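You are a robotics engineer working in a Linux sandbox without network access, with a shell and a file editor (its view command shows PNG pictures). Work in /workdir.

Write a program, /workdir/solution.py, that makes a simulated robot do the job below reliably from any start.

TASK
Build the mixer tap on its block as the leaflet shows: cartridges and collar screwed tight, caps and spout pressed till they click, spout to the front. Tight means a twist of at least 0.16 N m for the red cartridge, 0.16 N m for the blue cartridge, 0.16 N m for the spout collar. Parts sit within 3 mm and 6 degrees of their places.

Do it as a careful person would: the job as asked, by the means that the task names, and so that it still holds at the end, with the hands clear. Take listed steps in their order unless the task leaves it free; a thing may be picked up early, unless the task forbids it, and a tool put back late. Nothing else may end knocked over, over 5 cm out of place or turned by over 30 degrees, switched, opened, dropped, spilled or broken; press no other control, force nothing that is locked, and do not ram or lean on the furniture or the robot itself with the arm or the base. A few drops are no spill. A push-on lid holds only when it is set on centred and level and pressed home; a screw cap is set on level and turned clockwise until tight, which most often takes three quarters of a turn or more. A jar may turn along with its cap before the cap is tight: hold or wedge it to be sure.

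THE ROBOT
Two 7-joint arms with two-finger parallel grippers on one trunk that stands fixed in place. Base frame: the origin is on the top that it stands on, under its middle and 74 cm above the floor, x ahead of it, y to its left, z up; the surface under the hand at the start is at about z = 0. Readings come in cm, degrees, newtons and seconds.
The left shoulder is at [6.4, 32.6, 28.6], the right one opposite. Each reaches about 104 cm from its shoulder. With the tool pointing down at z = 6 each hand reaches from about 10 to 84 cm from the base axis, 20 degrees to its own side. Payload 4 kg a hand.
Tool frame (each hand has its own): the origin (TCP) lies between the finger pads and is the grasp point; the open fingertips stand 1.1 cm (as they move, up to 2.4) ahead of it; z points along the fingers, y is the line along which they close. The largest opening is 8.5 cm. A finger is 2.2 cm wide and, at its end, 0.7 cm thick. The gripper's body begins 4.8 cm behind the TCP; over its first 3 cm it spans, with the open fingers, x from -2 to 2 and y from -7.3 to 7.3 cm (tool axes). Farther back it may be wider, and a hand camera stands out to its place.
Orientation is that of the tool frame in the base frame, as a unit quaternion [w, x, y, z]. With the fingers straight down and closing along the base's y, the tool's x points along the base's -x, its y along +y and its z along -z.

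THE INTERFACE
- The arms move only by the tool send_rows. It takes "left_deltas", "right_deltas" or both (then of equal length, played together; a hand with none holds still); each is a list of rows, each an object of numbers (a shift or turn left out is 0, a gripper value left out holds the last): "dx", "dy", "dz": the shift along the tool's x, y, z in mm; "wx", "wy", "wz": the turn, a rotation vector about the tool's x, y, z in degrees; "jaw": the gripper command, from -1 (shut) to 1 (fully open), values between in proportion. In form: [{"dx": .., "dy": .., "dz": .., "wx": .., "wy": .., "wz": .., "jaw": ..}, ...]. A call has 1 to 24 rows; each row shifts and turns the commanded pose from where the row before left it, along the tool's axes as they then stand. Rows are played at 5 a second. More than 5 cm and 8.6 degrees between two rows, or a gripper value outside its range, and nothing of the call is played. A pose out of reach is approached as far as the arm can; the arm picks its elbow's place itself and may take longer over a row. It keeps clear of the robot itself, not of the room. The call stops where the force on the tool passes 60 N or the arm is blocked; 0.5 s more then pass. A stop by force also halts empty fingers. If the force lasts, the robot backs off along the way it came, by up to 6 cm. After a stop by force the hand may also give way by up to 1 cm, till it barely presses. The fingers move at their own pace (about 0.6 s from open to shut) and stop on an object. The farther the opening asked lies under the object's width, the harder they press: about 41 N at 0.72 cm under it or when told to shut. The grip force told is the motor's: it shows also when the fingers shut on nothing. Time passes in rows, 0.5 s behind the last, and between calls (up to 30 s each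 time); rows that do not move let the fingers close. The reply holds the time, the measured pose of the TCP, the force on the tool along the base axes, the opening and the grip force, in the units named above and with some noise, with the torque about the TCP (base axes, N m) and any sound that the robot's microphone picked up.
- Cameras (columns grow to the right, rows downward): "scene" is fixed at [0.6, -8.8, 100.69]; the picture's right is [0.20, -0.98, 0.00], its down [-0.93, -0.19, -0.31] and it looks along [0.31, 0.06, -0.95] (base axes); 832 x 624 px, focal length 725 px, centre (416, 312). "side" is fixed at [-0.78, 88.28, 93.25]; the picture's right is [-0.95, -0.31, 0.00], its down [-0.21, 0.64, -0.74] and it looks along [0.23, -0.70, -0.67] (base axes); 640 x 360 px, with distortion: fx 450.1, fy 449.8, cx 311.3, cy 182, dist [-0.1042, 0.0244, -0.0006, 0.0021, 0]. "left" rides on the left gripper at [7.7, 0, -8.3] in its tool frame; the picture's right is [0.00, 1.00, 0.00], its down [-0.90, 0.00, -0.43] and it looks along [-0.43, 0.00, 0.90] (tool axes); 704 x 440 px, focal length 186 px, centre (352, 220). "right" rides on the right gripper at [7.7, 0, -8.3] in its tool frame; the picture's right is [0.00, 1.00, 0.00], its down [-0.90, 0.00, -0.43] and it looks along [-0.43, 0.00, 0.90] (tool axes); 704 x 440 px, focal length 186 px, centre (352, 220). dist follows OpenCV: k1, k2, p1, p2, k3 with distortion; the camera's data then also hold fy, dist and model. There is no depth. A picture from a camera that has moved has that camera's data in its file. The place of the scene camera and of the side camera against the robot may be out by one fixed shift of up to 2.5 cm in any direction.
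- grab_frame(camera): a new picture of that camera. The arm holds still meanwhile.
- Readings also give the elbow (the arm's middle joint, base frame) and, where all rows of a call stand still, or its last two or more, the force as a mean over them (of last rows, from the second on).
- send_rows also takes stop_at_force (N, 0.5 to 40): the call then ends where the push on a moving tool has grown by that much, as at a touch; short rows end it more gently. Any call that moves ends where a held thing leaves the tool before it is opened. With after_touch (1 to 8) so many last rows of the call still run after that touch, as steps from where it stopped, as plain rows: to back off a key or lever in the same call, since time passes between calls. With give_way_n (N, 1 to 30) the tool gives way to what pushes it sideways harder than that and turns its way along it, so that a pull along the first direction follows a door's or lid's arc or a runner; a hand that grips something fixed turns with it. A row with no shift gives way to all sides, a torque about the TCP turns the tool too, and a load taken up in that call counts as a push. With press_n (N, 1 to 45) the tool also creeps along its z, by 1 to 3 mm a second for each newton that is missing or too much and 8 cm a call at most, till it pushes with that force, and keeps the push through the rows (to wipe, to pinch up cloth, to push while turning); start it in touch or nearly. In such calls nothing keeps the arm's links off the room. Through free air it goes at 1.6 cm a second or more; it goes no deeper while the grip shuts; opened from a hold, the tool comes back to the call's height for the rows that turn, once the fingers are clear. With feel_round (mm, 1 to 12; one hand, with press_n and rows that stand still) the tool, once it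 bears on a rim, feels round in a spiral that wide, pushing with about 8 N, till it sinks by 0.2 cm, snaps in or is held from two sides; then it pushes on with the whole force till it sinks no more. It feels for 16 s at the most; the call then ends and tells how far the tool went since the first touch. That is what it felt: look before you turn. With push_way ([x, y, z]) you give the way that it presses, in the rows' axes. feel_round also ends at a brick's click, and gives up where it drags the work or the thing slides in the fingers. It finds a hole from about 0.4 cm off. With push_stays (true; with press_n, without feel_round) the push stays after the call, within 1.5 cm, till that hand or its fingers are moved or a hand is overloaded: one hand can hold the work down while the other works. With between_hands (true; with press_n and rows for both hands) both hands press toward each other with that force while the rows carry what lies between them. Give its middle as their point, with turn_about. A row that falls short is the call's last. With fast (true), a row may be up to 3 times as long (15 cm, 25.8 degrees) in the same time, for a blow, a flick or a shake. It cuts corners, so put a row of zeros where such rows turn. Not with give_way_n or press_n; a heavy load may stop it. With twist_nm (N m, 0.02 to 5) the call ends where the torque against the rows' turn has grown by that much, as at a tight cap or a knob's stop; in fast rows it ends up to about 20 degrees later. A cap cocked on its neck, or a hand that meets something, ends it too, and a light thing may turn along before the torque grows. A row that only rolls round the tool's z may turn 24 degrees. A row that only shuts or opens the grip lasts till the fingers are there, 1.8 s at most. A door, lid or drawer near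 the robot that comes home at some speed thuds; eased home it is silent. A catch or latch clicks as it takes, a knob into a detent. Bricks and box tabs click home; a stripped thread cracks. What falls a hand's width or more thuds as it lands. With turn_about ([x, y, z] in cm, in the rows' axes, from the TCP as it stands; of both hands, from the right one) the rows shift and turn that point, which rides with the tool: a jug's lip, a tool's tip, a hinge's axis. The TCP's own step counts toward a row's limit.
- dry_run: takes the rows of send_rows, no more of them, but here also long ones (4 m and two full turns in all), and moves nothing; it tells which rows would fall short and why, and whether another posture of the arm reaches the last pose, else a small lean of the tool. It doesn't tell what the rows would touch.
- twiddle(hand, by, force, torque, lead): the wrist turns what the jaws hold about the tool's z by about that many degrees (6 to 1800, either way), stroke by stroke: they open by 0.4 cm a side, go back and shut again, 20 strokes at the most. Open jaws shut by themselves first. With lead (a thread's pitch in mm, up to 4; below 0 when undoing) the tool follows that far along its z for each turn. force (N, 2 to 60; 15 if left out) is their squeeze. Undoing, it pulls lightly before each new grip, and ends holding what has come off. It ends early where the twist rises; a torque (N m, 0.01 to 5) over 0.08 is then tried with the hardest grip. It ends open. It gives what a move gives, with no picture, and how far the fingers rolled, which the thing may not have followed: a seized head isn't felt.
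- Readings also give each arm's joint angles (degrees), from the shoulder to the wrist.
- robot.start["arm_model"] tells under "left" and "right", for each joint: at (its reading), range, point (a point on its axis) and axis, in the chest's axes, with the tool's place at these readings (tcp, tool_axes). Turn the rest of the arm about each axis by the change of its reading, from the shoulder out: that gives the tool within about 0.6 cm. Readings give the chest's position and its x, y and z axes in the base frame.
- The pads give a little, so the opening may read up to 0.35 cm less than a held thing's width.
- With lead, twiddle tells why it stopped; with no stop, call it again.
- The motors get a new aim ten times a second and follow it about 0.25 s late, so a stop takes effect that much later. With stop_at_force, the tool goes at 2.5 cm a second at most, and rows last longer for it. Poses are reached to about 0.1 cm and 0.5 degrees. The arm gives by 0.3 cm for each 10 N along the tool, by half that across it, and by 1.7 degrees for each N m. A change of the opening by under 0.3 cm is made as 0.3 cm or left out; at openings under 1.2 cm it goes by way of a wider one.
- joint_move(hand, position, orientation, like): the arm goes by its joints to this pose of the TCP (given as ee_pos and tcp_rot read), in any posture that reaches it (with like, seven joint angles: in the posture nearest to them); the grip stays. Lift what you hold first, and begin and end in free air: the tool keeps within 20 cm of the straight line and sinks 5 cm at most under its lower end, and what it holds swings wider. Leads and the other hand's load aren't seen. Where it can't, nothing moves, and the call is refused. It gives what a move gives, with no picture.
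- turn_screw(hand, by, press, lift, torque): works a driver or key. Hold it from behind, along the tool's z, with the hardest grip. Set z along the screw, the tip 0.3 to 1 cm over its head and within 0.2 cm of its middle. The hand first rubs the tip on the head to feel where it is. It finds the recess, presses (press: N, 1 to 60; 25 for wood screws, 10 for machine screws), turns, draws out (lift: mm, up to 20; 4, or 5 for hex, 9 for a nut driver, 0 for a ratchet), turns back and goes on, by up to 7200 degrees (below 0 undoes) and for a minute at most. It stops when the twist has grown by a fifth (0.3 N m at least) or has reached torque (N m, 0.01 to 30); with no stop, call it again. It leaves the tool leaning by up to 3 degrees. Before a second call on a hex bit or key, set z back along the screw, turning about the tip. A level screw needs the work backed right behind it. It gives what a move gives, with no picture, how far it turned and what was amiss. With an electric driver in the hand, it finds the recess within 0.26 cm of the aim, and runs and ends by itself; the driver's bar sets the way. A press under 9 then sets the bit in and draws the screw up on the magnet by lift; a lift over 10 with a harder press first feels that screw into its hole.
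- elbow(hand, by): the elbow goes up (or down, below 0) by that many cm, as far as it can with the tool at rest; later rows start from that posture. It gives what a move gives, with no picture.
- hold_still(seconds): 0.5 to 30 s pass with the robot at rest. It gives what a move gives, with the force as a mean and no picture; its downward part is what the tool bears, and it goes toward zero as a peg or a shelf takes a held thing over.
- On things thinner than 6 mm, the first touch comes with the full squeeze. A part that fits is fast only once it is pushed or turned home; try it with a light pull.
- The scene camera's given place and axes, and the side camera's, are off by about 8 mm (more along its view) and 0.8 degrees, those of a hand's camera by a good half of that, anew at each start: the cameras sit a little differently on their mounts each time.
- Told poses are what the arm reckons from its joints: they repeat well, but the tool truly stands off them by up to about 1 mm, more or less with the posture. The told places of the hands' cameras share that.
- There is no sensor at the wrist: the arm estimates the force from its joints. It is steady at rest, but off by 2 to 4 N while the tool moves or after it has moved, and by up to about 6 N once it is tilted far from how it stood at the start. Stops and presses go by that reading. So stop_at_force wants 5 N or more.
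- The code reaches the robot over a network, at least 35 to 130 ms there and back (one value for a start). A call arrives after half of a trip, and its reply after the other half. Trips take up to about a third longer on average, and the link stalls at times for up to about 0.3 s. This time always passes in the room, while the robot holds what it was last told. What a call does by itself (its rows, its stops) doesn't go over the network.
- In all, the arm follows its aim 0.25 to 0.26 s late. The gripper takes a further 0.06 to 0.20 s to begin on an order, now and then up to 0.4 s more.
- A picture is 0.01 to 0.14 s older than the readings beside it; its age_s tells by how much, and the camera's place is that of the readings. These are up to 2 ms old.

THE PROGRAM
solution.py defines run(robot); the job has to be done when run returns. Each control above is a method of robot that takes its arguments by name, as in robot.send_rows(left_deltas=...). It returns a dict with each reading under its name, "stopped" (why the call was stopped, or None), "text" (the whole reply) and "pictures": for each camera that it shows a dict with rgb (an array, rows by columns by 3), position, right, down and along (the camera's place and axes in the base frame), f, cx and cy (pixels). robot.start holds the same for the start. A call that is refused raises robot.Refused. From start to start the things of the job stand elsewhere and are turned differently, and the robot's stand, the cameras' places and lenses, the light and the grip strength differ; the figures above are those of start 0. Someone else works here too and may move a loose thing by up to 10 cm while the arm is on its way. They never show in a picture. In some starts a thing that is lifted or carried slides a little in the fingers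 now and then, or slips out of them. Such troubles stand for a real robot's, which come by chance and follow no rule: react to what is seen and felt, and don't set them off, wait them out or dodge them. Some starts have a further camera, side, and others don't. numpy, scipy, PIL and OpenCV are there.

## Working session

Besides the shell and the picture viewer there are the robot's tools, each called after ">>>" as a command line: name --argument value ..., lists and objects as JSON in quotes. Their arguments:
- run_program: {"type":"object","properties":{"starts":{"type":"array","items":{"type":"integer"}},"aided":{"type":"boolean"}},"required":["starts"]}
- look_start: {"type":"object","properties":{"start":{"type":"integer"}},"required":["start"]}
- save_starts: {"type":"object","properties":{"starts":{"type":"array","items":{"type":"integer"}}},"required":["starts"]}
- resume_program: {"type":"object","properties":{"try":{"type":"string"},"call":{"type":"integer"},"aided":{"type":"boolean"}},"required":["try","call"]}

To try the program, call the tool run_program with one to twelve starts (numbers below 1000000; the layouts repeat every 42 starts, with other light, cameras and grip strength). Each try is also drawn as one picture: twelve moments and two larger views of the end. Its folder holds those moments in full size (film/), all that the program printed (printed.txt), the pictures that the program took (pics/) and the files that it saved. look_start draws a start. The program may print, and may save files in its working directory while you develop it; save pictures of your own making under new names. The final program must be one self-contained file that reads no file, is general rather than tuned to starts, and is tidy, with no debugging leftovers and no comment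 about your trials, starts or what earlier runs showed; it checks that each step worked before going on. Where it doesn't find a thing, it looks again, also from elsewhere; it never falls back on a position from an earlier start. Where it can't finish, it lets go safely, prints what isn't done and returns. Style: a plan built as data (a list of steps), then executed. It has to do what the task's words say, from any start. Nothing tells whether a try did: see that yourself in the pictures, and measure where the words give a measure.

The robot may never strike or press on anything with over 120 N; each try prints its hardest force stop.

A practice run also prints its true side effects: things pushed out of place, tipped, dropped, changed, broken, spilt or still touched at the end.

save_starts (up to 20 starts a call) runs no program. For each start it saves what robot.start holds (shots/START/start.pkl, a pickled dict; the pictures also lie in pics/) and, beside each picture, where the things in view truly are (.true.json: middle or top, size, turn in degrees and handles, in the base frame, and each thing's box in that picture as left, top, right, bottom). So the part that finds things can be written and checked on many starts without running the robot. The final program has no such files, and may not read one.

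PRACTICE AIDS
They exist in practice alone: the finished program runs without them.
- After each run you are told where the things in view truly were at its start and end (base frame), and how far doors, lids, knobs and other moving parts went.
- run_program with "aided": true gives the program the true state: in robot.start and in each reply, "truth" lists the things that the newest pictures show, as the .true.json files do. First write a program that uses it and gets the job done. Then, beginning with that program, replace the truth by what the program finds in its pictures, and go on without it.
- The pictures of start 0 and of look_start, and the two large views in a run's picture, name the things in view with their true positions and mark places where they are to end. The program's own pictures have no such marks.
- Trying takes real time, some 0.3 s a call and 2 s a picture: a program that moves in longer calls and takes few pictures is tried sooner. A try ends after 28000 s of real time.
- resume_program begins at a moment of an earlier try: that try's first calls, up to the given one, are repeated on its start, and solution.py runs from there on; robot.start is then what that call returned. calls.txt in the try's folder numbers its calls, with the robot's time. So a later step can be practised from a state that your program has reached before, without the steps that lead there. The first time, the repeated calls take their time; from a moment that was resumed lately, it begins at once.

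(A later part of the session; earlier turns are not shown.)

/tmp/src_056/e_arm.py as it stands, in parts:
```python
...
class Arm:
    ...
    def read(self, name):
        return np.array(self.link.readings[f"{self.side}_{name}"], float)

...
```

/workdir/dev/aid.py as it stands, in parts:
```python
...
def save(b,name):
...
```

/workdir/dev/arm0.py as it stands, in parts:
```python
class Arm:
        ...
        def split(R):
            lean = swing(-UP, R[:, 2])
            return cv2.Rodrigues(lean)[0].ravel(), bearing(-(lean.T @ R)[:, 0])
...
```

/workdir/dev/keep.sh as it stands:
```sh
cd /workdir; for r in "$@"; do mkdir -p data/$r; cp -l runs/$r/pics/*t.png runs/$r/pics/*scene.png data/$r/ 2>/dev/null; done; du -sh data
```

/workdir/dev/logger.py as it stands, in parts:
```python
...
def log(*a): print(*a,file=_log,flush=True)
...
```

>>> run_program --starts '[339,342,351,341,350,352]'

```text
start 339: the program ran to its end; ended at 1441 s after 765 calls; force stops 0; side effects: none; picture: runs/056_start339/film.png
truly, at the start (base frame, cm): mixer body middle [33.0, -32.0, 3.6], turned -133.0 degrees; inlet filter middle [16.7, -16.5, 1.6], turned 72.0 degrees; valve seal middle [16.6, 3.2, 0.5], turned -53.0 degrees; chrome shroud middle [19.5, -6.1, 3.8], turned 126.0 degrees; cross handle middle [31.6, -4.8, 1.9], turned -51.0 degrees; inlet filter middle [62.6, -51.1, 1.6], turned 107.0 degrees; valve seal middle [64.6, -47.4, 1.5], turned 142.0 degrees; chrome shroud middle [50.0, -57.3, 3.8], turned 106.0 degrees; cross handle middle [68.9, -40.9, 1.9], turned -127.0 degrees; spout seal middle [25.4, 9.8, 1.0], turned -128.0 degrees; spout bush middle [23.0, 2.3, 1.8], turned 166.0 degrees; red cartridge middle [27.9,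 -11.1, 2.5], turned 110.0 degrees; red index cap middle [13.1, -6.6, 1.7], turned 129.0 degrees; blue cartridge middle [54.5, -48.7, 4.0], turned 122.0 degrees; blue index cap middle [53.9, -62.0, 1.7], turned 122.0 degrees; spout collar middle [30.9, 6.4, 2.0], turned 129.0 degrees
truly, at the end (base frame, cm): mixer body middle [33.0, -32.0, 3.6], turned -133.0 degrees; inlet filter middle [26.9, -38.6, 4.6], turned 2.0 degrees; valve seal middle [26.9, -38.7, 5.7], turned -138.0 degrees; chrome shroud middle [26.9, -38.7, 6.8], turned 54.0 degrees; cross handle middle [39.1, -25.4, 10.5], turned -133.0 degrees; inlet filter middle [39.1, -25.4, 4.6], turned 148.0 degrees; valve seal middle [39.1, -25.3, 5.7], turned 168.0 degrees; chrome shroud middle [39.2, -25.4, 6.8], turned 153.0 degrees; cross handle middle [26.9, -38.6, 10.5], turned -133.0 degrees; spout seal middle [33.1, -32.0, 4.5], turned 5.0 degrees; spout bush middle [33.1, -32.0, 5.8], turned 104.0 degrees; red cartridge middle [39.1, -25.4, 9.3], turned -32.0 degrees; red index cap middle [39.1, -25.4, 12.1], turned 65.0 degrees; blue cartridge middle [26.9, -38.7, 9.3], turned -160.0 degrees; blue index cap middle [26.9, -38.7, 12.1], turned 139.0 degrees; spout collar middle [33.0, -32.0, 6.4], turned -173.0 degrees
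The tap is built.

start 342: the program ran to its end; ended at 2027 s after 1007 calls; force stops 0; side effects: none; picture: runs/056_start342/film.png
truly, at the start (base frame, cm): mixer body middle [27.5, -5.3, 3.6], turned 172.0 degrees; inlet filter middle [43.7, 40.8, 0.9], turned 173.0 degrees; valve seal middle [26.0, 40.7, 1.5], turned -97.0 degrees; chrome shroud middle [32.4, 32.2, 3.8], turned 137.0 degrees; cross handle middle [39.0, 25.5, 1.9], turned -179.0 degrees; inlet filter middle [42.7, -24.6, 1.6], turned 25.0 degrees; valve seal middle [16.1, -17.1, 0.9], turned 4.0 degrees; chrome shroud middle [33.1, -29.5, 3.8], turned -180.0 degrees; cross handle middle [15.0, -26.0, 1.9], turned 75.0 degrees; spout seal middle [40.1, 19.0, 0.5], turned 146.0 degrees; spout bush middle [45.3, 22.0, 1.8], turned 114.0 degrees; red cartridge middle [32.7, 25.3, 4.0], turned 83.0 degrees; red index cap middle [26.5, 37.1, 1.7], turned 83.0 degrees; blue cartridge middle [23.7, -23.9, 2.5], turned -39.0 degrees; blue index cap middle [15.9, -35.0, 1.7], turned -58.0 degrees; spout collar middle [48.3, 33.6, 2.0], turned 83.0 degrees
truly, at the end (base frame, cm): mixer body middle [27.5, -5.3, 3.6], turned 172.0 degrees; inlet filter middle [18.6, -4.1, 4.6], turned -35.0 degrees; valve seal middle [36.4, -6.6, 5.7], turned -152.0 degrees; chrome shroud middle [36.4, -6.6, 6.8], turned 89.0 degrees; cross handle middle [36.4, -6.6, 10.5], turned 82.0 degrees; inlet filter middle [36.4, -6.6, 4.6], turned 48.0 degrees; valve seal middle [18.6, -4.0, 5.7], turned 156.0 degrees; chrome shroud middle [18.5, -4.0, 6.8], turned -98.0 degrees; cross handle middle [18.6, -4.1, 10.5], turned 172.0 degrees; spout seal middle [27.5, -5.3, 4.5], turned 96.0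 degrees; spout bush middle [27.5, -5.4, 5.8], turned 76.0 degrees; red cartridge middle [36.4, -6.6, 9.3], turned 144.0 degrees; red index cap middle [36.4, -6.6, 12.1], turned -115.0 degrees; blue cartridge middle [18.6, -4.1, 9.3], turned 63.0 degrees; blue index cap middle [18.6, -4.1, 12.1], turned 63.0 degrees; spout collar middle [27.5, -5.3, 6.4], turned 147.0 degrees
inlet filter (red socket): the inlet filter is not where it was seen; trying again
The tap is built.

start 351: the program ran to its end; ended at 1904 s after 961 calls; force stops 0; side effects: none; picture: runs/056_start351/film.png
truly, at the start (base frame, cm): mixer body middle [24.3, -6.6, 3.6], turned 148.0 degrees; inlet filter middle [20.9, 31.2, 0.6], turned 172.0 degrees; valve seal middle [46.3, 24.4, 1.5], turned -45.0 degrees; chrome shroud middle [22.3, 24.5, 3.8], turned 23.0 degrees; cross handle middle [40.6, 20.5, 1.9], turned -93.0 degrees; inlet filter middle [41.1, -33.5, 1.6], turned 75.0 degrees; valve seal middle [46.1, -24.8, 1.5], turned -127.0 degrees; chrome shroud middle [18.7, -47.0, 2.1], turned 167.0 degrees; cross handle middle [49.0, -33.1, 1.2], turned 174.0 degrees; spout seal middle [52.1, 22.1, 0.5], turned -164.0 degrees; spout bush middle [40.7, 14.6, 1.3], turned 3.0 degrees; red cartridge middle [32.6, 20.1, 4.0], turned 87.0 degrees; red index cap middle [25.6, 31.4, 1.7], turned 87.0 degrees; blue cartridge middle [29.8, -27.5, 4.0], turned 88.0 degrees; blue index cap middle [22.0, -38.3, 1.7], turned 88.0 degrees; spout collar middle [47.5, 29.4, 2.0], turned 87.0 degrees
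truly, at the end (base frame, cm): mixer body middle [24.3, -6.7, 3.6], turned 148.0 degrees; inlet filter middle [16.6, -1.9, 4.6], turned 171.0 degrees; valve seal middle [32.0, -11.4, 5.7], turned -90.0 degrees; chrome shroud middle [31.9, -11.3, 6.8], turned -8.0 degrees; cross handle middle [31.9, -11.4, 10.5], turned -122.0 degrees; inlet filter middle [31.9, -11.3, 4.6], turned 117.0 degrees; valve seal middle [16.6, -1.9, 5.7], turned 17.0 degrees; chrome shroud middle [16.6, -1.9, 6.8], turned 163.0 degrees; cross handle middle [16.6, -1.9, 10.5], turned 148.0 degrees; spout seal middle [24.3, -6.7, 4.5], turned 131.0 degrees; spout bush middle [24.3, -6.7, 5.8], turned -74.0 degrees; red cartridge middle [31.9, -11.4, 9.3], turned 134.0 degrees; red index cap middle [31.9, -11.4, 12.1], turned 59.0 degrees; blue cartridge middle [16.6, -1.9, 9.3], turned -132.0 degrees; blue index cap middle [16.6, -1.9, 12.1], turned -79.0 degrees; spout collar middle [24.3, -6.7, 6.4], turned 136.0 degrees
valve seal (blue socket): the valve seal does not go into the bore; trying again
cross handle (blue socket): the fingers did not shut on the cross handle; trying again
cross handle (blue socket): the fingers did not shut on the cross handle; trying again
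The tap is built.

start 341: the program ran to its end; ended at 1803 s after 949 calls; force stops 0; side effects: none; picture: runs/056_start341/film.png
truly, at the start (base frame, cm): mixer body middle [23.6, -3.5, 3.6], turned 46.0 degrees; inlet filter middle [28.4, 28.1, 1.6], turned 67.0 degrees; valve seal middle [45.3, 35.8, 0.5], turned 7.0 degrees; chrome shroud middle [19.6, 22.2, 2.0], turned -94.0 degrees; cross handle middle [42.8, 22.7, 1.9], turned 101.0 degrees; inlet filter middle [48.3, -30.8, 1.6], turned 6.0 degrees; valve seal middle [32.0, -31.9, 1.5], turned -102.0 degrees; chrome shroud middle [26.2, -46.3, 2.1], turned 167.0 degrees; cross handle middle [39.7, -26.4, 1.9], turned 133.0 degrees; spout seal middle [35.3, 15.5, 1.0], turned -14.0 degrees; spout bush middle [52.2, 21.3, 1.8], turned -94.0 degrees; red cartridge middle [35.9, 22.3, 2.5], turned -98.0 degrees; red index cap middle [28.0, 32.0, 1.7], turned 86.0 degrees; blue cartridge middle [31.1, -27.4, 4.0], turned 86.0 degrees; blue index cap middle [22.8, -37.8, 1.7], turned 86.0 degrees; spout collar middle [50.1, 30.9, 2.0], turned 82.0 degrees
truly, at the end (base frame, cm): mixer body middle [23.6, -3.5, 3.6], turned 46.0 degrees; chrome shroud middle [17.2, -10.0, 6.8], turned 179.0 degrees; cross handle middle [17.3, -9.9, 10.5], turned 46.0 degrees; inlet filter middle [29.9, 2.9, 4.6], turned 72.0 degrees; valve seal middle [17.3, -9.9, 5.7], turned -38.0 degrees; chrome shroud middle [29.9, 3.0, 6.8], turned -99.0 degrees; cross handle middle [29.8, 3.0, 10.5], turned -134.0 degrees; spout seal middle [23.6, -3.5, 4.5], turned 64.0 degrees; spout bush middle [23.6, -3.5, 5.8], turned -168.0 degrees; red cartridge middle [17.3, -9.9, 9.3], turned -34.0 degrees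; red index cap middle [17.3, -9.9, 12.1], turned 81.0 degrees; blue cartridge middle [29.8, 3.0, 9.3], turned -153.0 degrees; blue index cap middle [29.8, 3.0, 12.1], turned 32.0 degrees; spout collar middle [23.6, -3.5, 6.4], turned 21.0 degrees; swan-neck spout middle [27.1, -7.0, 13.8], turned 45.0 degrees; dishcloth middle [21.2, 73.0, 0.3], its own corners [[6.9, 90.0, 0.3], [4.4, 59.9, 0.5], [34.6, 56.8, 0.3], [37.1, 86.9, 0.3]], 100% lying open
The tap is built.

start 350: the program ran to its end; ended at 1903 s after 998 calls; force stops 0; side effects: none; picture: runs/056_start350/film.png
truly, at the start (base frame, cm): mixer body middle [28.6, -20.6, 3.6], turned -70.0 degrees; inlet filter middle [42.8, 19.6, 0.9], turned 173.0 degrees; valve seal middle [30.8, 15.5, 1.5], turned -11.0 degrees; chrome shroud middle [34.1, 9.9, 3.8], turned 81.0 degrees; cross handle middle [40.0, 3.9, 1.9], turned -95.0 degrees; inlet filter middle [15.0, -54.5, 0.6], turned -8.0 degrees; valve seal middle [24.2, -60.0, 0.9], turned -3.0 degrees; chrome shroud middle [22.2, -45.2, 3.8], turned -8.0 degrees; cross handle middle [42.3, -48.2, 1.9], turned -114.0 degrees; spout seal middle [25.2, 2.7, 1.5], turned -99.0 degrees; spout bush middle [23.3, 21.7, 1.2], turned 180.0 degrees; red cartridge middle [31.9, 3.8, 4.0], turned 85.0 degrees; red index cap middle [25.4, 15.4, 1.7], turned 85.0 degrees; blue cartridge middle [31.2, -42.6, 2.5], turned 149.0 degrees; blue index cap middle [21.3, -54.7, 1.7], turned 86.0 degrees; spout collar middle [49.1, 13.4, 2.0], turned 142.0 degrees
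truly, at the end (base frame, cm): mixer body middle [28.6, -20.6, 3.6], turned -70.0 degrees; inlet filter middle [25.5, -12.2, 4.6], turned 35.0 degrees; valve seal middle [25.5, -12.1, 5.7], turned -46.0 degrees; chrome shroud middle [31.7, -29.1, 6.8], turned 51.0 degrees; cross handle middle [25.4, -12.1, 10.5], turned -160.0 degrees; inlet filter middle [31.7, -29.0, 4.6], turned 82.0 degrees; valve seal middle [31.7, -29.0, 5.7], turned 109.0 degrees; chrome shroud middle [25.5, -12.2, 6.8], turned -147.0 degrees; cross handle middle [31.7, -29.0, 10.5], turned -70.0 degrees; spout seal middle [28.5, -20.6, 4.5], turned -113.0 degrees; spout bush middle [28.6, -20.6, 5.8], turned 105.0 degrees; red cartridge middle [25.5, -12.1, 9.3], turned 171.0 degrees; red index cap middle [25.5, -12.1, 12.1], turned 64.0 degrees; blue cartridge middle [31.7, -29.0, 9.3], turned 91.0 degrees; blue index cap middle [31.7, -29.0, 12.1], turned 147.0 degrees; spout collar middle [28.6, -20.6, 6.4], turned 163.0 degrees
inlet filter (red socket): the inlet filter is not where it was seen; trying again
valve seal (blue socket): the valve seal does not go into the bore; trying again
spout bush (spout socket): the spout bush is not where it was seen; trying again
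The tap is built.

start 352: the program ran to its end; ended at 2394 s after 1185 calls; force stops 0; side effects: none; picture: runs/056_start352/film.png
truly, at the start (base frame, cm): mixer body middle [27.2, -13.7, 3.6], turned -139.0 degrees; inlet filter middle [24.3, 6.3, 1.6], turned -12.0 degrees; valve seal middle [24.4, 26.2, 0.5], turned -117.0 degrees; chrome shroud middle [33.5, 14.8, 3.8], turned 91.0 degrees; cross handle middle [40.6, 13.6, 1.9], turned -104.0 degrees; inlet filter middle [47.2, -40.1, 1.0], turned -18.0 degrees; valve seal middle [41.9, -42.7, 1.5], turned -60.0 degrees; chrome shroud middle [28.7, -45.0, 3.8], turned -131.0 degrees; cross handle middle [17.7, -36.6, 1.9], turned -125.0 degrees; spout seal middle [38.0, 24.6, 1.1], turned 111.0 degrees; spout bush middle [46.5, 9.9, 1.8], turned -80.0 degrees; red cartridge middle [32.5, 9.3, 4.0], turned 85.0 degrees; red index cap middle [26.4, 20.1, 1.7], turned -141.0 degrees; blue cartridge middle [28.5, -39.0, 4.0], turned 86.0 degrees; blue index cap middle [20.3, -49.5, 1.7], turned 86.0 degrees; spout collar middle [48.9, 17.7, 2.0], turned 17.0 degrees
truly, at the end (base frame, cm): mixer body middle [27.2, -13.6, 3.6], turned -139.0 degrees; inlet filter middle [33.9, -7.8, 4.6], turned -18.0 degrees; chrome shroud middle [34.0, -7.8, 6.8], turned 72.0 degrees; cross handle middle [34.0, -7.8, 10.5], turned -139.0 degrees; valve seal middle [34.0, -7.8, 5.7], turned 9.0 degrees; chrome shroud middle [20.3, -19.5, 6.8], turned 150.0 degrees; cross handle middle [20.4, -19.5, 10.5], turned 131.0 degrees; spout seal middle [27.2, -13.6, 4.5], turned -179.0 degrees; spout bush middle [27.2, -13.7, 5.8], turned -139.0 degrees; red cartridge middle [34.0, -7.7, 9.3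], turned -178.0 degrees; red index cap middle [34.0, -7.7, 12.1], turned -159.0 degrees; blue cartridge middle [20.4, -19.5, 9.3], turned 123.0 degrees; blue index cap middle [20.4, -19.5, 12.1], turned -82.0 degrees; spout collar middle [27.2, -13.6, 6.4], turned -32.0 degrees; swan-neck spout middle [23.9, -9.9, 13.8], turned -139.0 degrees; dishcloth middle [19.4, 62.0, 0.3], its own corners [[5.2, 79.1, 0.3], [2.5, 49.0, 0.5], [32.7, 45.6, 0.3], [35.4, 75.7, 0.3]], 100% lying open
cross handle (blue socket): the fingers did not shut on the cross handle; trying again
cross handle (blue socket): the fingers did not shut on the cross handle; trying again
cross handle (blue socket): the fingers did not shut on the cross handle; trying again
cross handle (blue socket): the fingers did not shut on the cross handle; trying again
cross handle (blue socket): the fingers did not shut on the cross handle; trying again
cross handle (blue socket): the fingers did not shut on the cross handle; trying again
The tap is built.
```

```bash
cd /workdir; sh dev/keep.sh 056_start339 056_start342 056_start351 056_start341 056_start350 056_start352; ls runs/056_start339/film | tail -4; python3 -c "
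from PIL import Image
im=Image.new('RGB',(1280,1200))
for k,s in enumerate((339,342,351,350,341,352)):
    f=Image.open(f'runs/056_start{s}/film.png'); im.paste(f.crop((0,600,640,1000)),(640*(k%2),400*(k//2)))
im.save('/tmp/v.png')"; for s in 339 342 351 350 341 352; do echo $s $(grep -o "heard.*" runs/056_start$s/log.txt | cut -c1-40 | sort | uniq -c | tr '\n' ' '); done; grep -n "STEP cross handle blue" runs/056_start352/log.txt | head -2
```

```text
3.7G	data
08_876s.png
09_1024s.png
10_1261s.png
11_1441s.png
339 3 heard: snap
342 3 heard: snap
351 3 heard: snap
350 3 heard: snap
341 3 heard: snap
352 3 heard: snap
665:STEP cross handle blue t 1139.6 cpu 78
687:STEP cross handle blue t 1185.8 cpu 85
```

View /tmp/v.png

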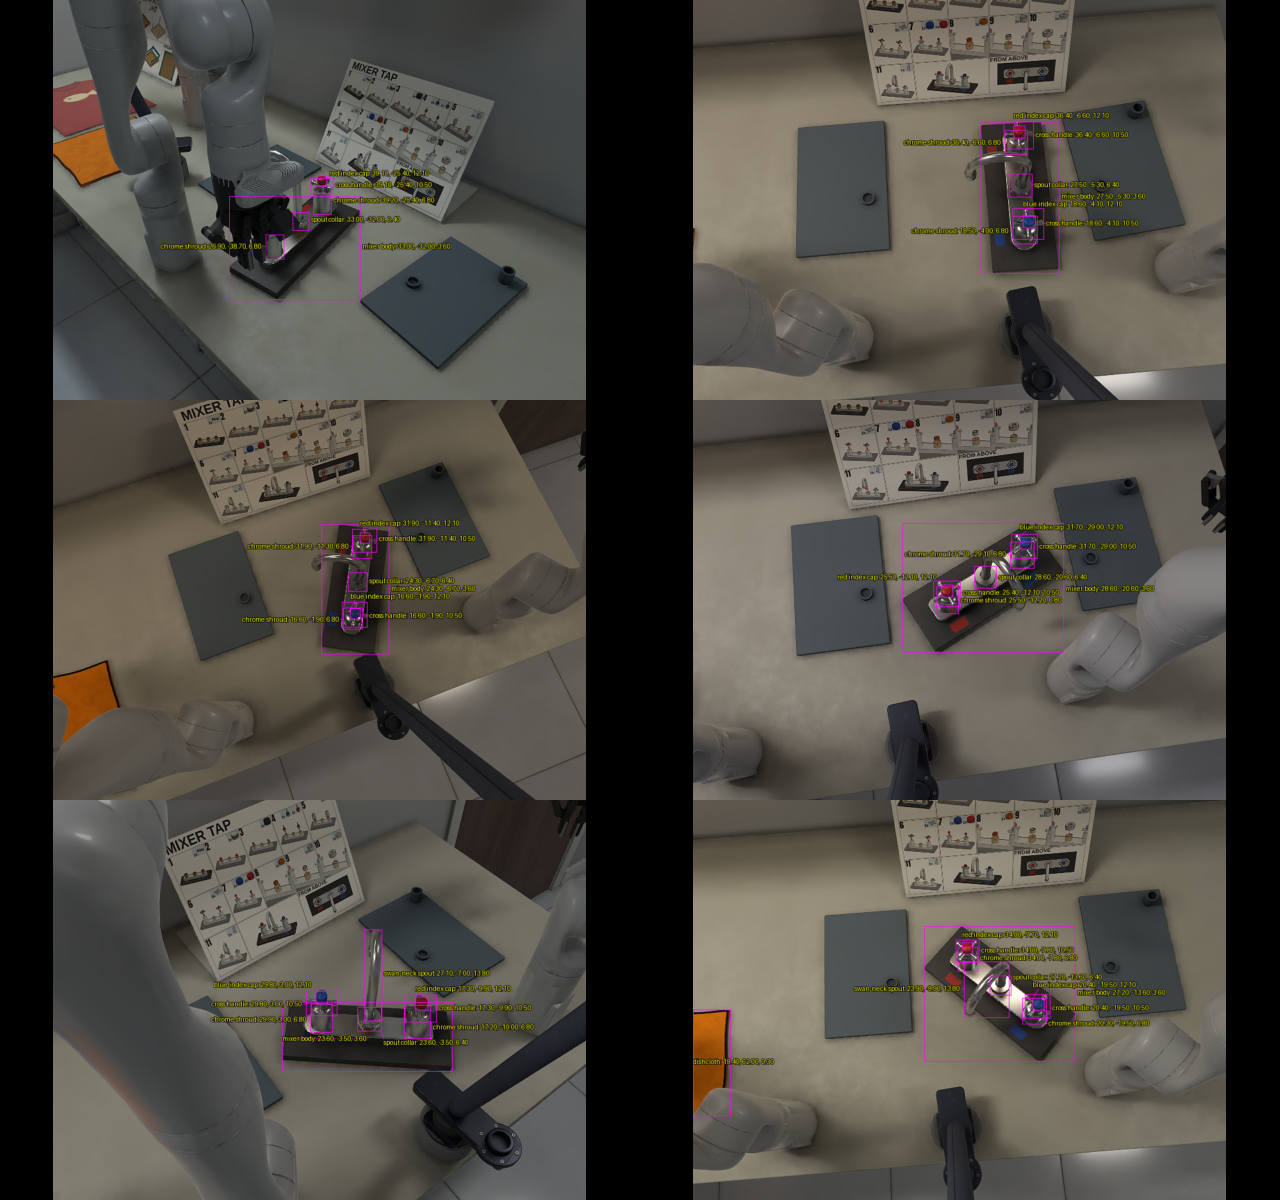

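```bash
cd /workdir; for s in 352 351; do echo == $s; awk '/^STEP cross handle blue/{p=1} /^STEP red index/{p=0} p' runs/056_start$s/log.txt | grep -B3 -A0 "TROUBLE\|^take\|pic take" | grep "^take\|sighted\|pic take\|TROUBLE\| o [0-9.]* [1-9][0-9]" | cut -c1-150; done
```

```text
== 352
take cross handle right [ 17.7  -36.61   1.9 ] tilt 0 tool 30 hold [0.41 0.   3.01] cost 2.4 | true None
579 pic take cross handle 634_right.png
TROUBLE in take : the fingers did not shut on the cross handle
take cross handle right [ 18.02 -36.54   1.9 ] tilt 0 tool 30 hold [0.41 0.   3.01] cost 2.4 | true None
596 pic take cross handle 652_right.png
TROUBLE in take : the fingers did not shut on the cross handle
take cross handle right [ 18.21 -36.86   1.9 ] tilt 0 tool 30 hold [-0.41  0.    3.01] cost 2.6 | true None
693 pic take cross handle 752_right.png
TROUBLE in take : the fingers did not shut on the cross handle
take cross handle right [ 18.27 -37.42   1.9 ] tilt 0 tool 30 hold [-0.41 -0.    3.01] cost 2.9 | true None
710 pic take cross handle 770_right.png
TROUBLE in take : the fingers did not shut on the cross handle
take cross handle right [ 18.84 -37.2    1.9 ] tilt 0 tool 30 hold [0.41 0.   3.01] cost 3.0 | true None
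733 pic take cross handle 793_right.png
TROUBLE in take : the fingers did not shut on the cross handle
take cross handle right [ 18.91 -37.67   1.9 ] tilt 0 tool 30 hold [0.41 0.   3.01] cost 3.0 | true None
841 pic take cross handle 904_right.png
TROUBLE in take : the fingers did not shut on the cross handle
take cross handle right [ 19.33 -37.6    1.9 ] tilt 0 tool 20 hold [-0.28 -0.    2.78] cost 2.5 | true None
859 pic take cross handle 922_right.png
take cross handle left [38.13 15.11  1.9 ] tilt 0 tool 0 hold [0.   0.   2.59] cost 0.2 | true None
884 pic take cross handle 948_left.png
== 351
take cross handle right [ 49.13 -33.12   1.18] tilt 13 tool 13 hold [0.   0.   3.04] cost 1.5 | true None
558 pic take cross handle 613_right.png
TROUBLE in take : the fingers did not shut on the cross handle
take cross handle right [ 49.29 -33.22   1.19] tilt 12 tool 12 hold [0.   0.   3.04] cost 1.6 | true None
582 pic take cross handle 637_right.png
TROUBLE in take : the fingers did not shut on the cross handle
take cross handle right [ 49.16 -33.31   1.1 ] tilt 13 tool 6 hold [0.14 0.   3.04] cost 2.1 | true None
608 pic take cross handle 664_right.png
take cross handle left [41.26  5.14  0.9 ] tilt 0 tool 0 hold [0.   0.   2.59] cost 0.2 | true None
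632 pic take cross handle 689_left.png
```

```bash
cd /workdir; python3 - <<'EOF'
import re,glob
rows=[]
for f in sorted(glob.glob('runs/0[3-5]*/log.txt')):
    L=open(f).read().split('\n')
    for i,l in enumerate(L):
        if l.startswith('take cross handle'):
            m=re.search(r'tilt (\d+) tool (\d+) hold \[(.*?)\]',l); out=[]; seen=False; res='ok'
            for k in L[i+1:i+30]:
                if 'pic take' in k: seen=True; continue
                if seen:
                    if k.startswith('TROUBLE'): res=k[18:50]; break
                    g=re.search(r' o ([\d.]+) (\d+)',k)
                    if g and int(g[2])>3: out.append(g[1])
                    if len(out)==3: break
            rows.append((f[5:17],m[1],m[2],re.sub(' +',' ',m[3]),out,res))
plain=[float(r[4][0]) for r in rows if r[1]=='0' and r[2]=='0' and r[4]]
print(len(plain),min(plain),max(plain))
for r in rows:
    if r[1]!='0' or r[2]!='0' or r[5]!='ok': print(*r)
EOF
python3 -c "
from PIL import Image
im=Image.new('RGB',(1344,840))
im.paste(Image.open('runs/056_start339/film.png').crop((640,600,1280,1000)),(0,0))
im.paste(Image.open('runs/056_start352/pics/634_right.png').crop((176,110,528,330)).resize((704,440)),(640,0))
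im.paste(Image.open('runs/056_start351/pics/613_right.png').crop((176,110,528,330)).resize((704,440)),(0,400))
im.save('/tmp/v.png')"
```

```text
109 3.34 3.37
034_start1/l 13 13 0. 0. 3.04 ['3.35', '3.35', '3.35'] ok
034_start15/ 13 13 0. 0. 3.04 ['3.33', '3.33', '3.33'] ok
034_start6/l 0 20  0.28 -0. 2.78 ['3.44', '3.4', '3.4'] ok
035_start16/ 0 30 0.41 0. 3.01 [] the fingers did not shut on the 
035_start16/ 0 30 0.41 0. 3.01 [] the fingers did not shut on the 
035_start16/ 0 30 -0.41 0. 3.01 ['3.24', '3.24', '3.24'] ok
035_start22/ 24 17 0.14 0. 2.59 ['3.16', '3.16', '3.16'] ok
035_start23/ 0 10  0.14 -0. 2.79 ['3.41', '3.41', '3.41'] ok
035_start23/ 22 22 0. 0. 2.79 ['3.35', '3.35', '3.35'] ok
035_start37/ 27 19 -0.14 -0. 2.79 ['3.39', '3.39', '3.39'] ok
035_start41/ 22 14  0.14 -0. 2.59 ['3.33', '3.33', '3.33'] ok
037_start12/ 27 27 0. 0. 3.04 ['2.72'] the fingers did not shut on the 
037_start12/ 13 13 0. 0. 3.04 ['3.36', '3.36', '3.36'] ok
037_start4/l 27 27 0. 0. 2.59 ['3.34', '3.34', '3.34'] ok
038_start11/ 16 16 0. 0. 3.04 ['3.38', '3.34', '3.34'] ok
038_start8/l 24 24 0.41 0. 2.76 ['3.23', '3.23', '3.23'] ok
038_start86/ 0 10  0.14 -0. 2.79 ['3.4', '3.4', '3.4'] ok
040_start13/ 0 10  0.14 -0. 2.79 ['3.39', '3.39', '3.39'] ok
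041_start29/ 30 30 0. 0. 2.59 ['3.36', '3.36', '3.36'] ok
041_start30/ 28 28 0. 0. 2.59 ['3.36', '3.36', '3.36'] ok
041_start31/ 0 10  0.14 -0. 2.79 ['3.39', '3.39', '3.39'] ok
041_start32/ 0 10  0.14 -0. 2.79 ['3.41', '3.41', '3.41'] ok
049_start34/ 25 25 0. 0. 2.59 ['3.37', '3.37', '3.37'] ok
049_start43/ 13 13 0. 0. 3.04 ['2.96', '2.92', '2.92'] ok
050_start132 0 20  0.28 -0. 2.78 ['3.45', '3.39', '3.39'] ok
050_start161 12 12 0. 0. 3.04 ['3.36', '3.36', '3.36'] ok
056_start342 0 20  0.28 -0. 2.78 ['3.41', '3.35', '3.35'] ok
056_start351 13 13 0. 0. 3.04 [] the fingers did not shut on the 
056_start351 12 12 0. 0. 3.04 ['2.39'] the fingers did not shut on the 
056_start351 13 6 0.14 0. 3.04 ['3.36', '3.36', '3.36'] ok
056_start352 0 30 0.41 0. 3.01 ['2.4'] the fingers did not shut on the 
056_start352 0 30 0.41 0. 3.01 ['2.4'] the fingers did not shut on the 
056_start352 0 30 -0.41 0. 3.01 [] the fingers did not shut on the 
056_start352 0 30 -0.41 -0. 3.01 [] the fingers did not shut on the 
056_start352 0 30 0.41 0. 3.01 ['2.48'] the fingers did not shut on the 
056_start352 0 30 0.41 0. 3.01 ['2.35'] the fingers did not shut on the 
056_start352 0 20 -0.28 -0. 2.78 ['3.4', '3.4', '3.4'] ok
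```

View /tmp/v.png

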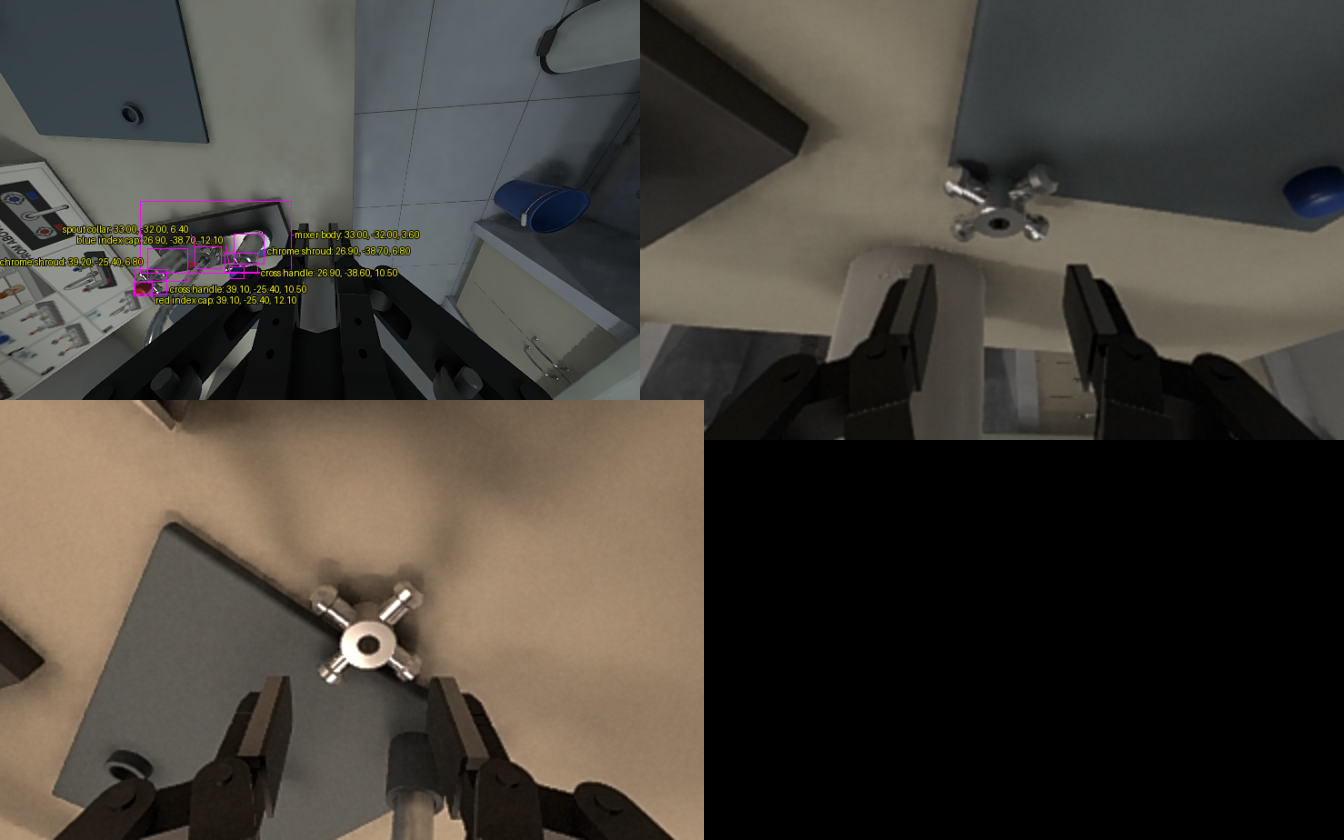

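```bash
cd /workdir && ls && wc -l src/*.py && cat src/k_plan.py
```

```text
data
dev
pics
runs
shots
solution.py
src
start0
   106 src/a_geom.py
   340 src/b_vision.py
   161 src/c_station.py
   106 src/d_parts.py
   194 src/d_search.py
   199 src/e_arm.py
   122 src/f_room.py
   217 src/g_bench.py
   257 src/g_stock.py
   107 src/h_grip.py
   211 src/i_handle.py
   282 src/j_fit.py
    91 src/k_plan.py
  2393 total


# ----------------------------------------------------------------------------------------------
# The plan
# ----------------------------------------------------------------------------------------------

SQUARE, FRONT, SLIGHT, LEANING = (0, 90, 180, 270), (-90,), (0, 10, -10), (0, 10, -10, 20, -20)
PLAN = [
    Step("inlet filter", "red", drop_in, 7.2, 4.0, 4.0, pitches=LEANING),
    Step("inlet filter", "blue", drop_in, 7.2, 4.0, 4.0, pitches=LEANING),
    Step("valve seal", "red", drop_in, 7.2, 5.2, 5.2, pitches=SLIGHT),
    Step("valve seal", "blue", drop_in, 7.2, 5.2, 5.2, pitches=SLIGHT),
    Step("red cartridge", "red", screw_on, 7.2, 6.75, 6.35),
    Step("blue cartridge", "blue", screw_on, 7.2, 6.75, 6.35),
    Step("chrome shroud", "red", press_on, 12.2, 4.0, 4.0),
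    Step("chrome shroud", "blue", press_on, 12.2, 4.0, 4.0),
    Step("cross handle", "red", press_on, 12.2, 9.6, 9.6, SQUARE),
    Step("cross handle", "blue", press_on, 12.2, 9.6, 9.6, SQUARE),
    Step("red index cap", "red", click_on, 12.2, 11.6, 11.4),
    Step("blue index cap", "blue", click_on, 12.2, 11.6, 11.4),
    Step("spout seal", "spout", drop_in, 6.6, 4.0, 4.0, pitches=SLIGHT),
    Step("spout bush", "spout", press_on, 6.6, 6.25, 5.0),
    Step("spout collar", "spout", screw_on, 6.6, 5.85, 5.4),
    Step("spout", "spout", plug_in, 7.3, 5.15, 5.0, FRONT, (0, 8, -8, 15, -15)),
]


def free_hands(bench):
    """After a mishap: sets down what is still held, and looks for what has fallen. Returns the arm and the place
    of a fall after which the part does not show."""
    for arm in bench.working:
        part, place = arm.load, arm.pose.p
        if part and arm.gripping:
            arm.rise(max(13.5 - foot(arm), 1) if part.kind is not SPOUT else max(9 - foot(arm), 1))
            set_down(bench, arm, bench.working)
        elif part or arm.opening > NARROW + 0.3:
            arm.load = None
            if part:
                bench.parts.remove(part)
                arm.jaws(part.kind.width + 0.8)
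            arm.rise(np.clip(CEILING - place[2], 1, 9))
            arm.jaws(NARROW)
            if part and not turns_up(bench, part.kind, place):
                return arm, place
    return None, None


def attempt(bench, step):
    """A part that has fallen over its socket may have landed on it or in it."""
    arm, place = free_hands(bench)
    if arm and around(place, 4)(bench.block(SOCKETS[step.socket])):
        if step.fit is drop_in:
            if settles(bench, arm, step):
                return bench.parts.append(Part(step.kind, step.place(arm, 0, step.home), fitted=True))
        elif retake(bench, arm, step, step.rests):
            return step.fit(bench, arm, step)
    step.fit(bench, fetch(bench, step), step)


def persist(what, action, *arguments):
    for tries_left in reversed(range(10)):
        try:
            return action(*arguments)
        except Trouble as trouble:
            if isinstance(trouble, Lost) or not tries_left:
                raise
            print(f"{what}: {trouble}; trying again")


def run(robot):
    bench, to_do = Bench(robot), list(PLAN)
    try:
        persist("viewing the station", bench.find_station)
        for arm in sorted(bench.arms, key=lambda arm: middle_of(bench.mats).inverse()(arm.shoulder)[0]):
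            persist("getting ready", bench.make_ready, arm)
        for arm in bench.working:
            persist("viewing the block", bench.gauge, arm)
        persist("viewing the mats", survey, bench)
        while to_do:
            persist(to_do[0], attempt, bench, to_do[0])
            to_do.pop(0)
            bench.parts = [part for part in bench.parts if part.fitted or any(step.kind is part.kind for step in to_do)]
            bench.dead_ends.clear()
        print("The tap is built.")
    except Trouble as trouble:
        print(f"Stopped: {trouble}. Not done:", "; ".join(map(str, to_do)))
        with suppress(Trouble):
            persist("letting go", free_hands, bench)
    for arm in bench.working:
        with suppress(Trouble):
            bench.rest(arm)
```

```bash
cd /workdir && cat src/h_grip.py
```

```text
# ----------------------------------------------------------------------------------------------
# Choosing a grip
# ----------------------------------------------------------------------------------------------

@dataclass
class Grip:
    arm: Arm
    tool: Pose            # where the tool stands when the fingers shut
    hold: Pose            # the part's pose in the tool's frame
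    opening: float        # with which they come
    way: np.ndarray       # from there to where the hand waits above the part
    cost: float


def ways_to_hold(kind, pitches, for_fitting):
    """Poses of the tool in a part's own frame, each with a cost. For fitting, the fingers leave the part's foot free."""
    low, high = kind.band
    tip = tip_reach(kind.width)
    line = np.linspace(low, high, 21)[:, None] * UP
    asides = (0, -0.35, 0.35, -0.65, 0.65) if kind.round else (0,)
    for pitch, aside, deeper in itertools.product(pitches, asides, (0, -0.2, 0.15, 0.35, 0.7, -0.45, -1.1)):
        axes = tool_axes(0, pitch)
        depth = (high - low) / 2 * abs(np.cos(np.radians(pitch))) + deeper
        tool = Pose((low + high) / 2 * UP - axes @ [aside, 0, tip - depth], axes)
        x, _, z = tool.inverse()(line).T
        touched = np.mean((np.abs(x) < 1.0) & (z < tip)) * (high - low)
        too_low = low - tool([[-1.1, 0, tip], [1.1, 0, tip]])[:, 2].min()
        if touched > 0.36 and not (for_fitting and too_low > 0.12):
            yield 2 * (1 - touched / (high - low)) + abs(aside) + abs(pitch) / 30 + 0.3 * abs(deeper), tool


def is_ground(solid):
    return isinstance(solid, Slab) and solid.high <= MAT.high and solid.frame.axis[2] > 0.99


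def hand_gaps(tools, balls, solids, shift=(0, 0, 0)):
    """The least gap between the hand and the solids, for each pose of the tool."""
    points = balls[:, :3] @ np.array([tool.R.T for tool in tools]) + (np.array([tool.p for tool in tools]) + shift)[:, None]
    return np.min([(solid.distance(points) - balls[:, 3]).min(-1) for solid in solids], axis=0)


def alike(a, b, within):
    return norm((a.p - b.p)[:2]) < within and np.trace(a.R.T @ b.R) > 2.6


def can_leave(bench, arm, tool, solids):
    """Whether the arm has room there, and can rise high enough to carry a part off."""
    for z in np.arange(tool.p[2], max(21, tool.p[2] + 1), 2):
        angles, needed = arm.posture(Pose(at_height(tool.p, z), tool.R)), min(0.3 + 0.1 * (z - tool.p[2]), 0.9)
        if angles is None or z <= max(15, tool.p[2]) and gaps(arm_balls(arm, angles, WRIST), solids).min() < needed:
            return False
    return not any(alike(tool, goal, 5) for goal in bench.dead_ends)


def grip_options(part, pitches, for_fitting):
    """Poses of the tool on a part, the cheapest first. Those that hold it alike share a number."""
    kind, frames, stretches = part.kind, [part.pose], [offset(0)]
    if kind is SPOUT and not for_fitting:
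        kind = FALLEN_SPOUT
        stretches += [Pose(ARCH, turn(Y, angle)) @ offset(-BEND, 0, -np.mean(kind.band)) for angle in range(20, 171, 30)]
    if kind.round and part.tilt > 3:
        frames = [Pose(part.pose.p, turn(UP, bearing(part.pose.axis)) @ turn(Y, part.tilt))]
    if kind.reversible and part.tilt > 60:
        frames.append(frames[0] @ Pose(kind.height * UP, turn(X, 180)))
    options = []
    for number, ((cost, tool), stretch) in enumerate(itertools.product(ways_to_hold(kind, pitches, for_fitting), stretches)):
        for frame, spin in itertools.product(frames, kind.spins):
            hold = (stretch @ level((0, 0), spin) @ tool).inverse()
            pose = frame @ hold.inverse()
            if abs(pose.R[2, 1]) < 0.55 and pose.axis[2] < -0.25:
                options.append((cost + 1 + pose.axis[2] + 3 * abs(pose.R[2, 1]), pose, hold, (number, 0 if kind.round else spin)))
    return sorted(options, key=lambda option: option[0])


def choose_grip(bench, arm, part, pitches, for_fitting, suits):
    """The best grip that is clear of everything else and gives a hold that suits, or None."""
    kind, options, verdicts = part.kind, grip_options(part, pitches, for_fitting), {}
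    solids = bench.solids(arm, but=part)
    ground = [replace(solid, half=np.add(solid.half, 0.08)) for solid in solids if is_ground(solid)]
    others = near([solid for solid in solids if not is_ground(solid)], part.middle, 30)
    best = (np.inf, None)
    for start in range(0, len(options), 360):
        costs, tools, holds, numbers = zip(*options[start:start + 360])
        if costs[0] > best[0]:
            break
        postures = [arm.posture(tool) if verdicts.get(number, True) else None for tool, number in zip(tools, numbers)]
        able = np.array([angles is not None for angles in postures]) & (hand_gaps(tools, hand_balls(kind.width), ground) > 0.12)
        for margin, slanted in itertools.product((1.3, 0.7), (False, True)):
            ways = kind.headroom * np.array([-tool.axis if slanted else UP for tool in tools])
            balls = hand_balls(kind.width + margin)
            keep, room = np.flatnonzero(able & (hand_gaps(tools, balls, ground) > 0.12)), np.full(len(tools), np.inf)
            for shifts in (0 * ways, 0.3 * ways, 0.6 * ways, ways, ways + 4 * UP, ways + 9 * UP):
                if len(keep):
                    room[keep] = np.minimum(room[keep], hand_gaps([tools[k] for k in keep], balls, others, shifts[keep]))
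                    keep = keep[room[keep] > 0.15]
            for k in keep:
                roll = postures[k][6]
                cost = costs[k] + 1.3 - margin + 0.05 * slanted + 1.5 * max(0, 1 - room[k]) + abs(roll) / 400 + abs(roll - arm.angles[6]) / 1000
                cost += 0.6 * sum(alike(tool, tools[k], 2) for tool in bench.grips_tried)
                if cost < best[0] and numbers[k] not in verdicts:
                    verdicts[numbers[k]] = bool(suits(holds[k]))
                if (cost < best[0] and verdicts[numbers[k]] and gaps(arm_balls(arm, postures[k], WRIST), solids).min() > 0.3
                        and can_leave(bench, arm, tools[k].shifted(ways[k]), solids)):
                    best = cost, Grip(arm, tools[k], holds[k], kind.width + margin, ways[k], cost)
    return best[1]
```

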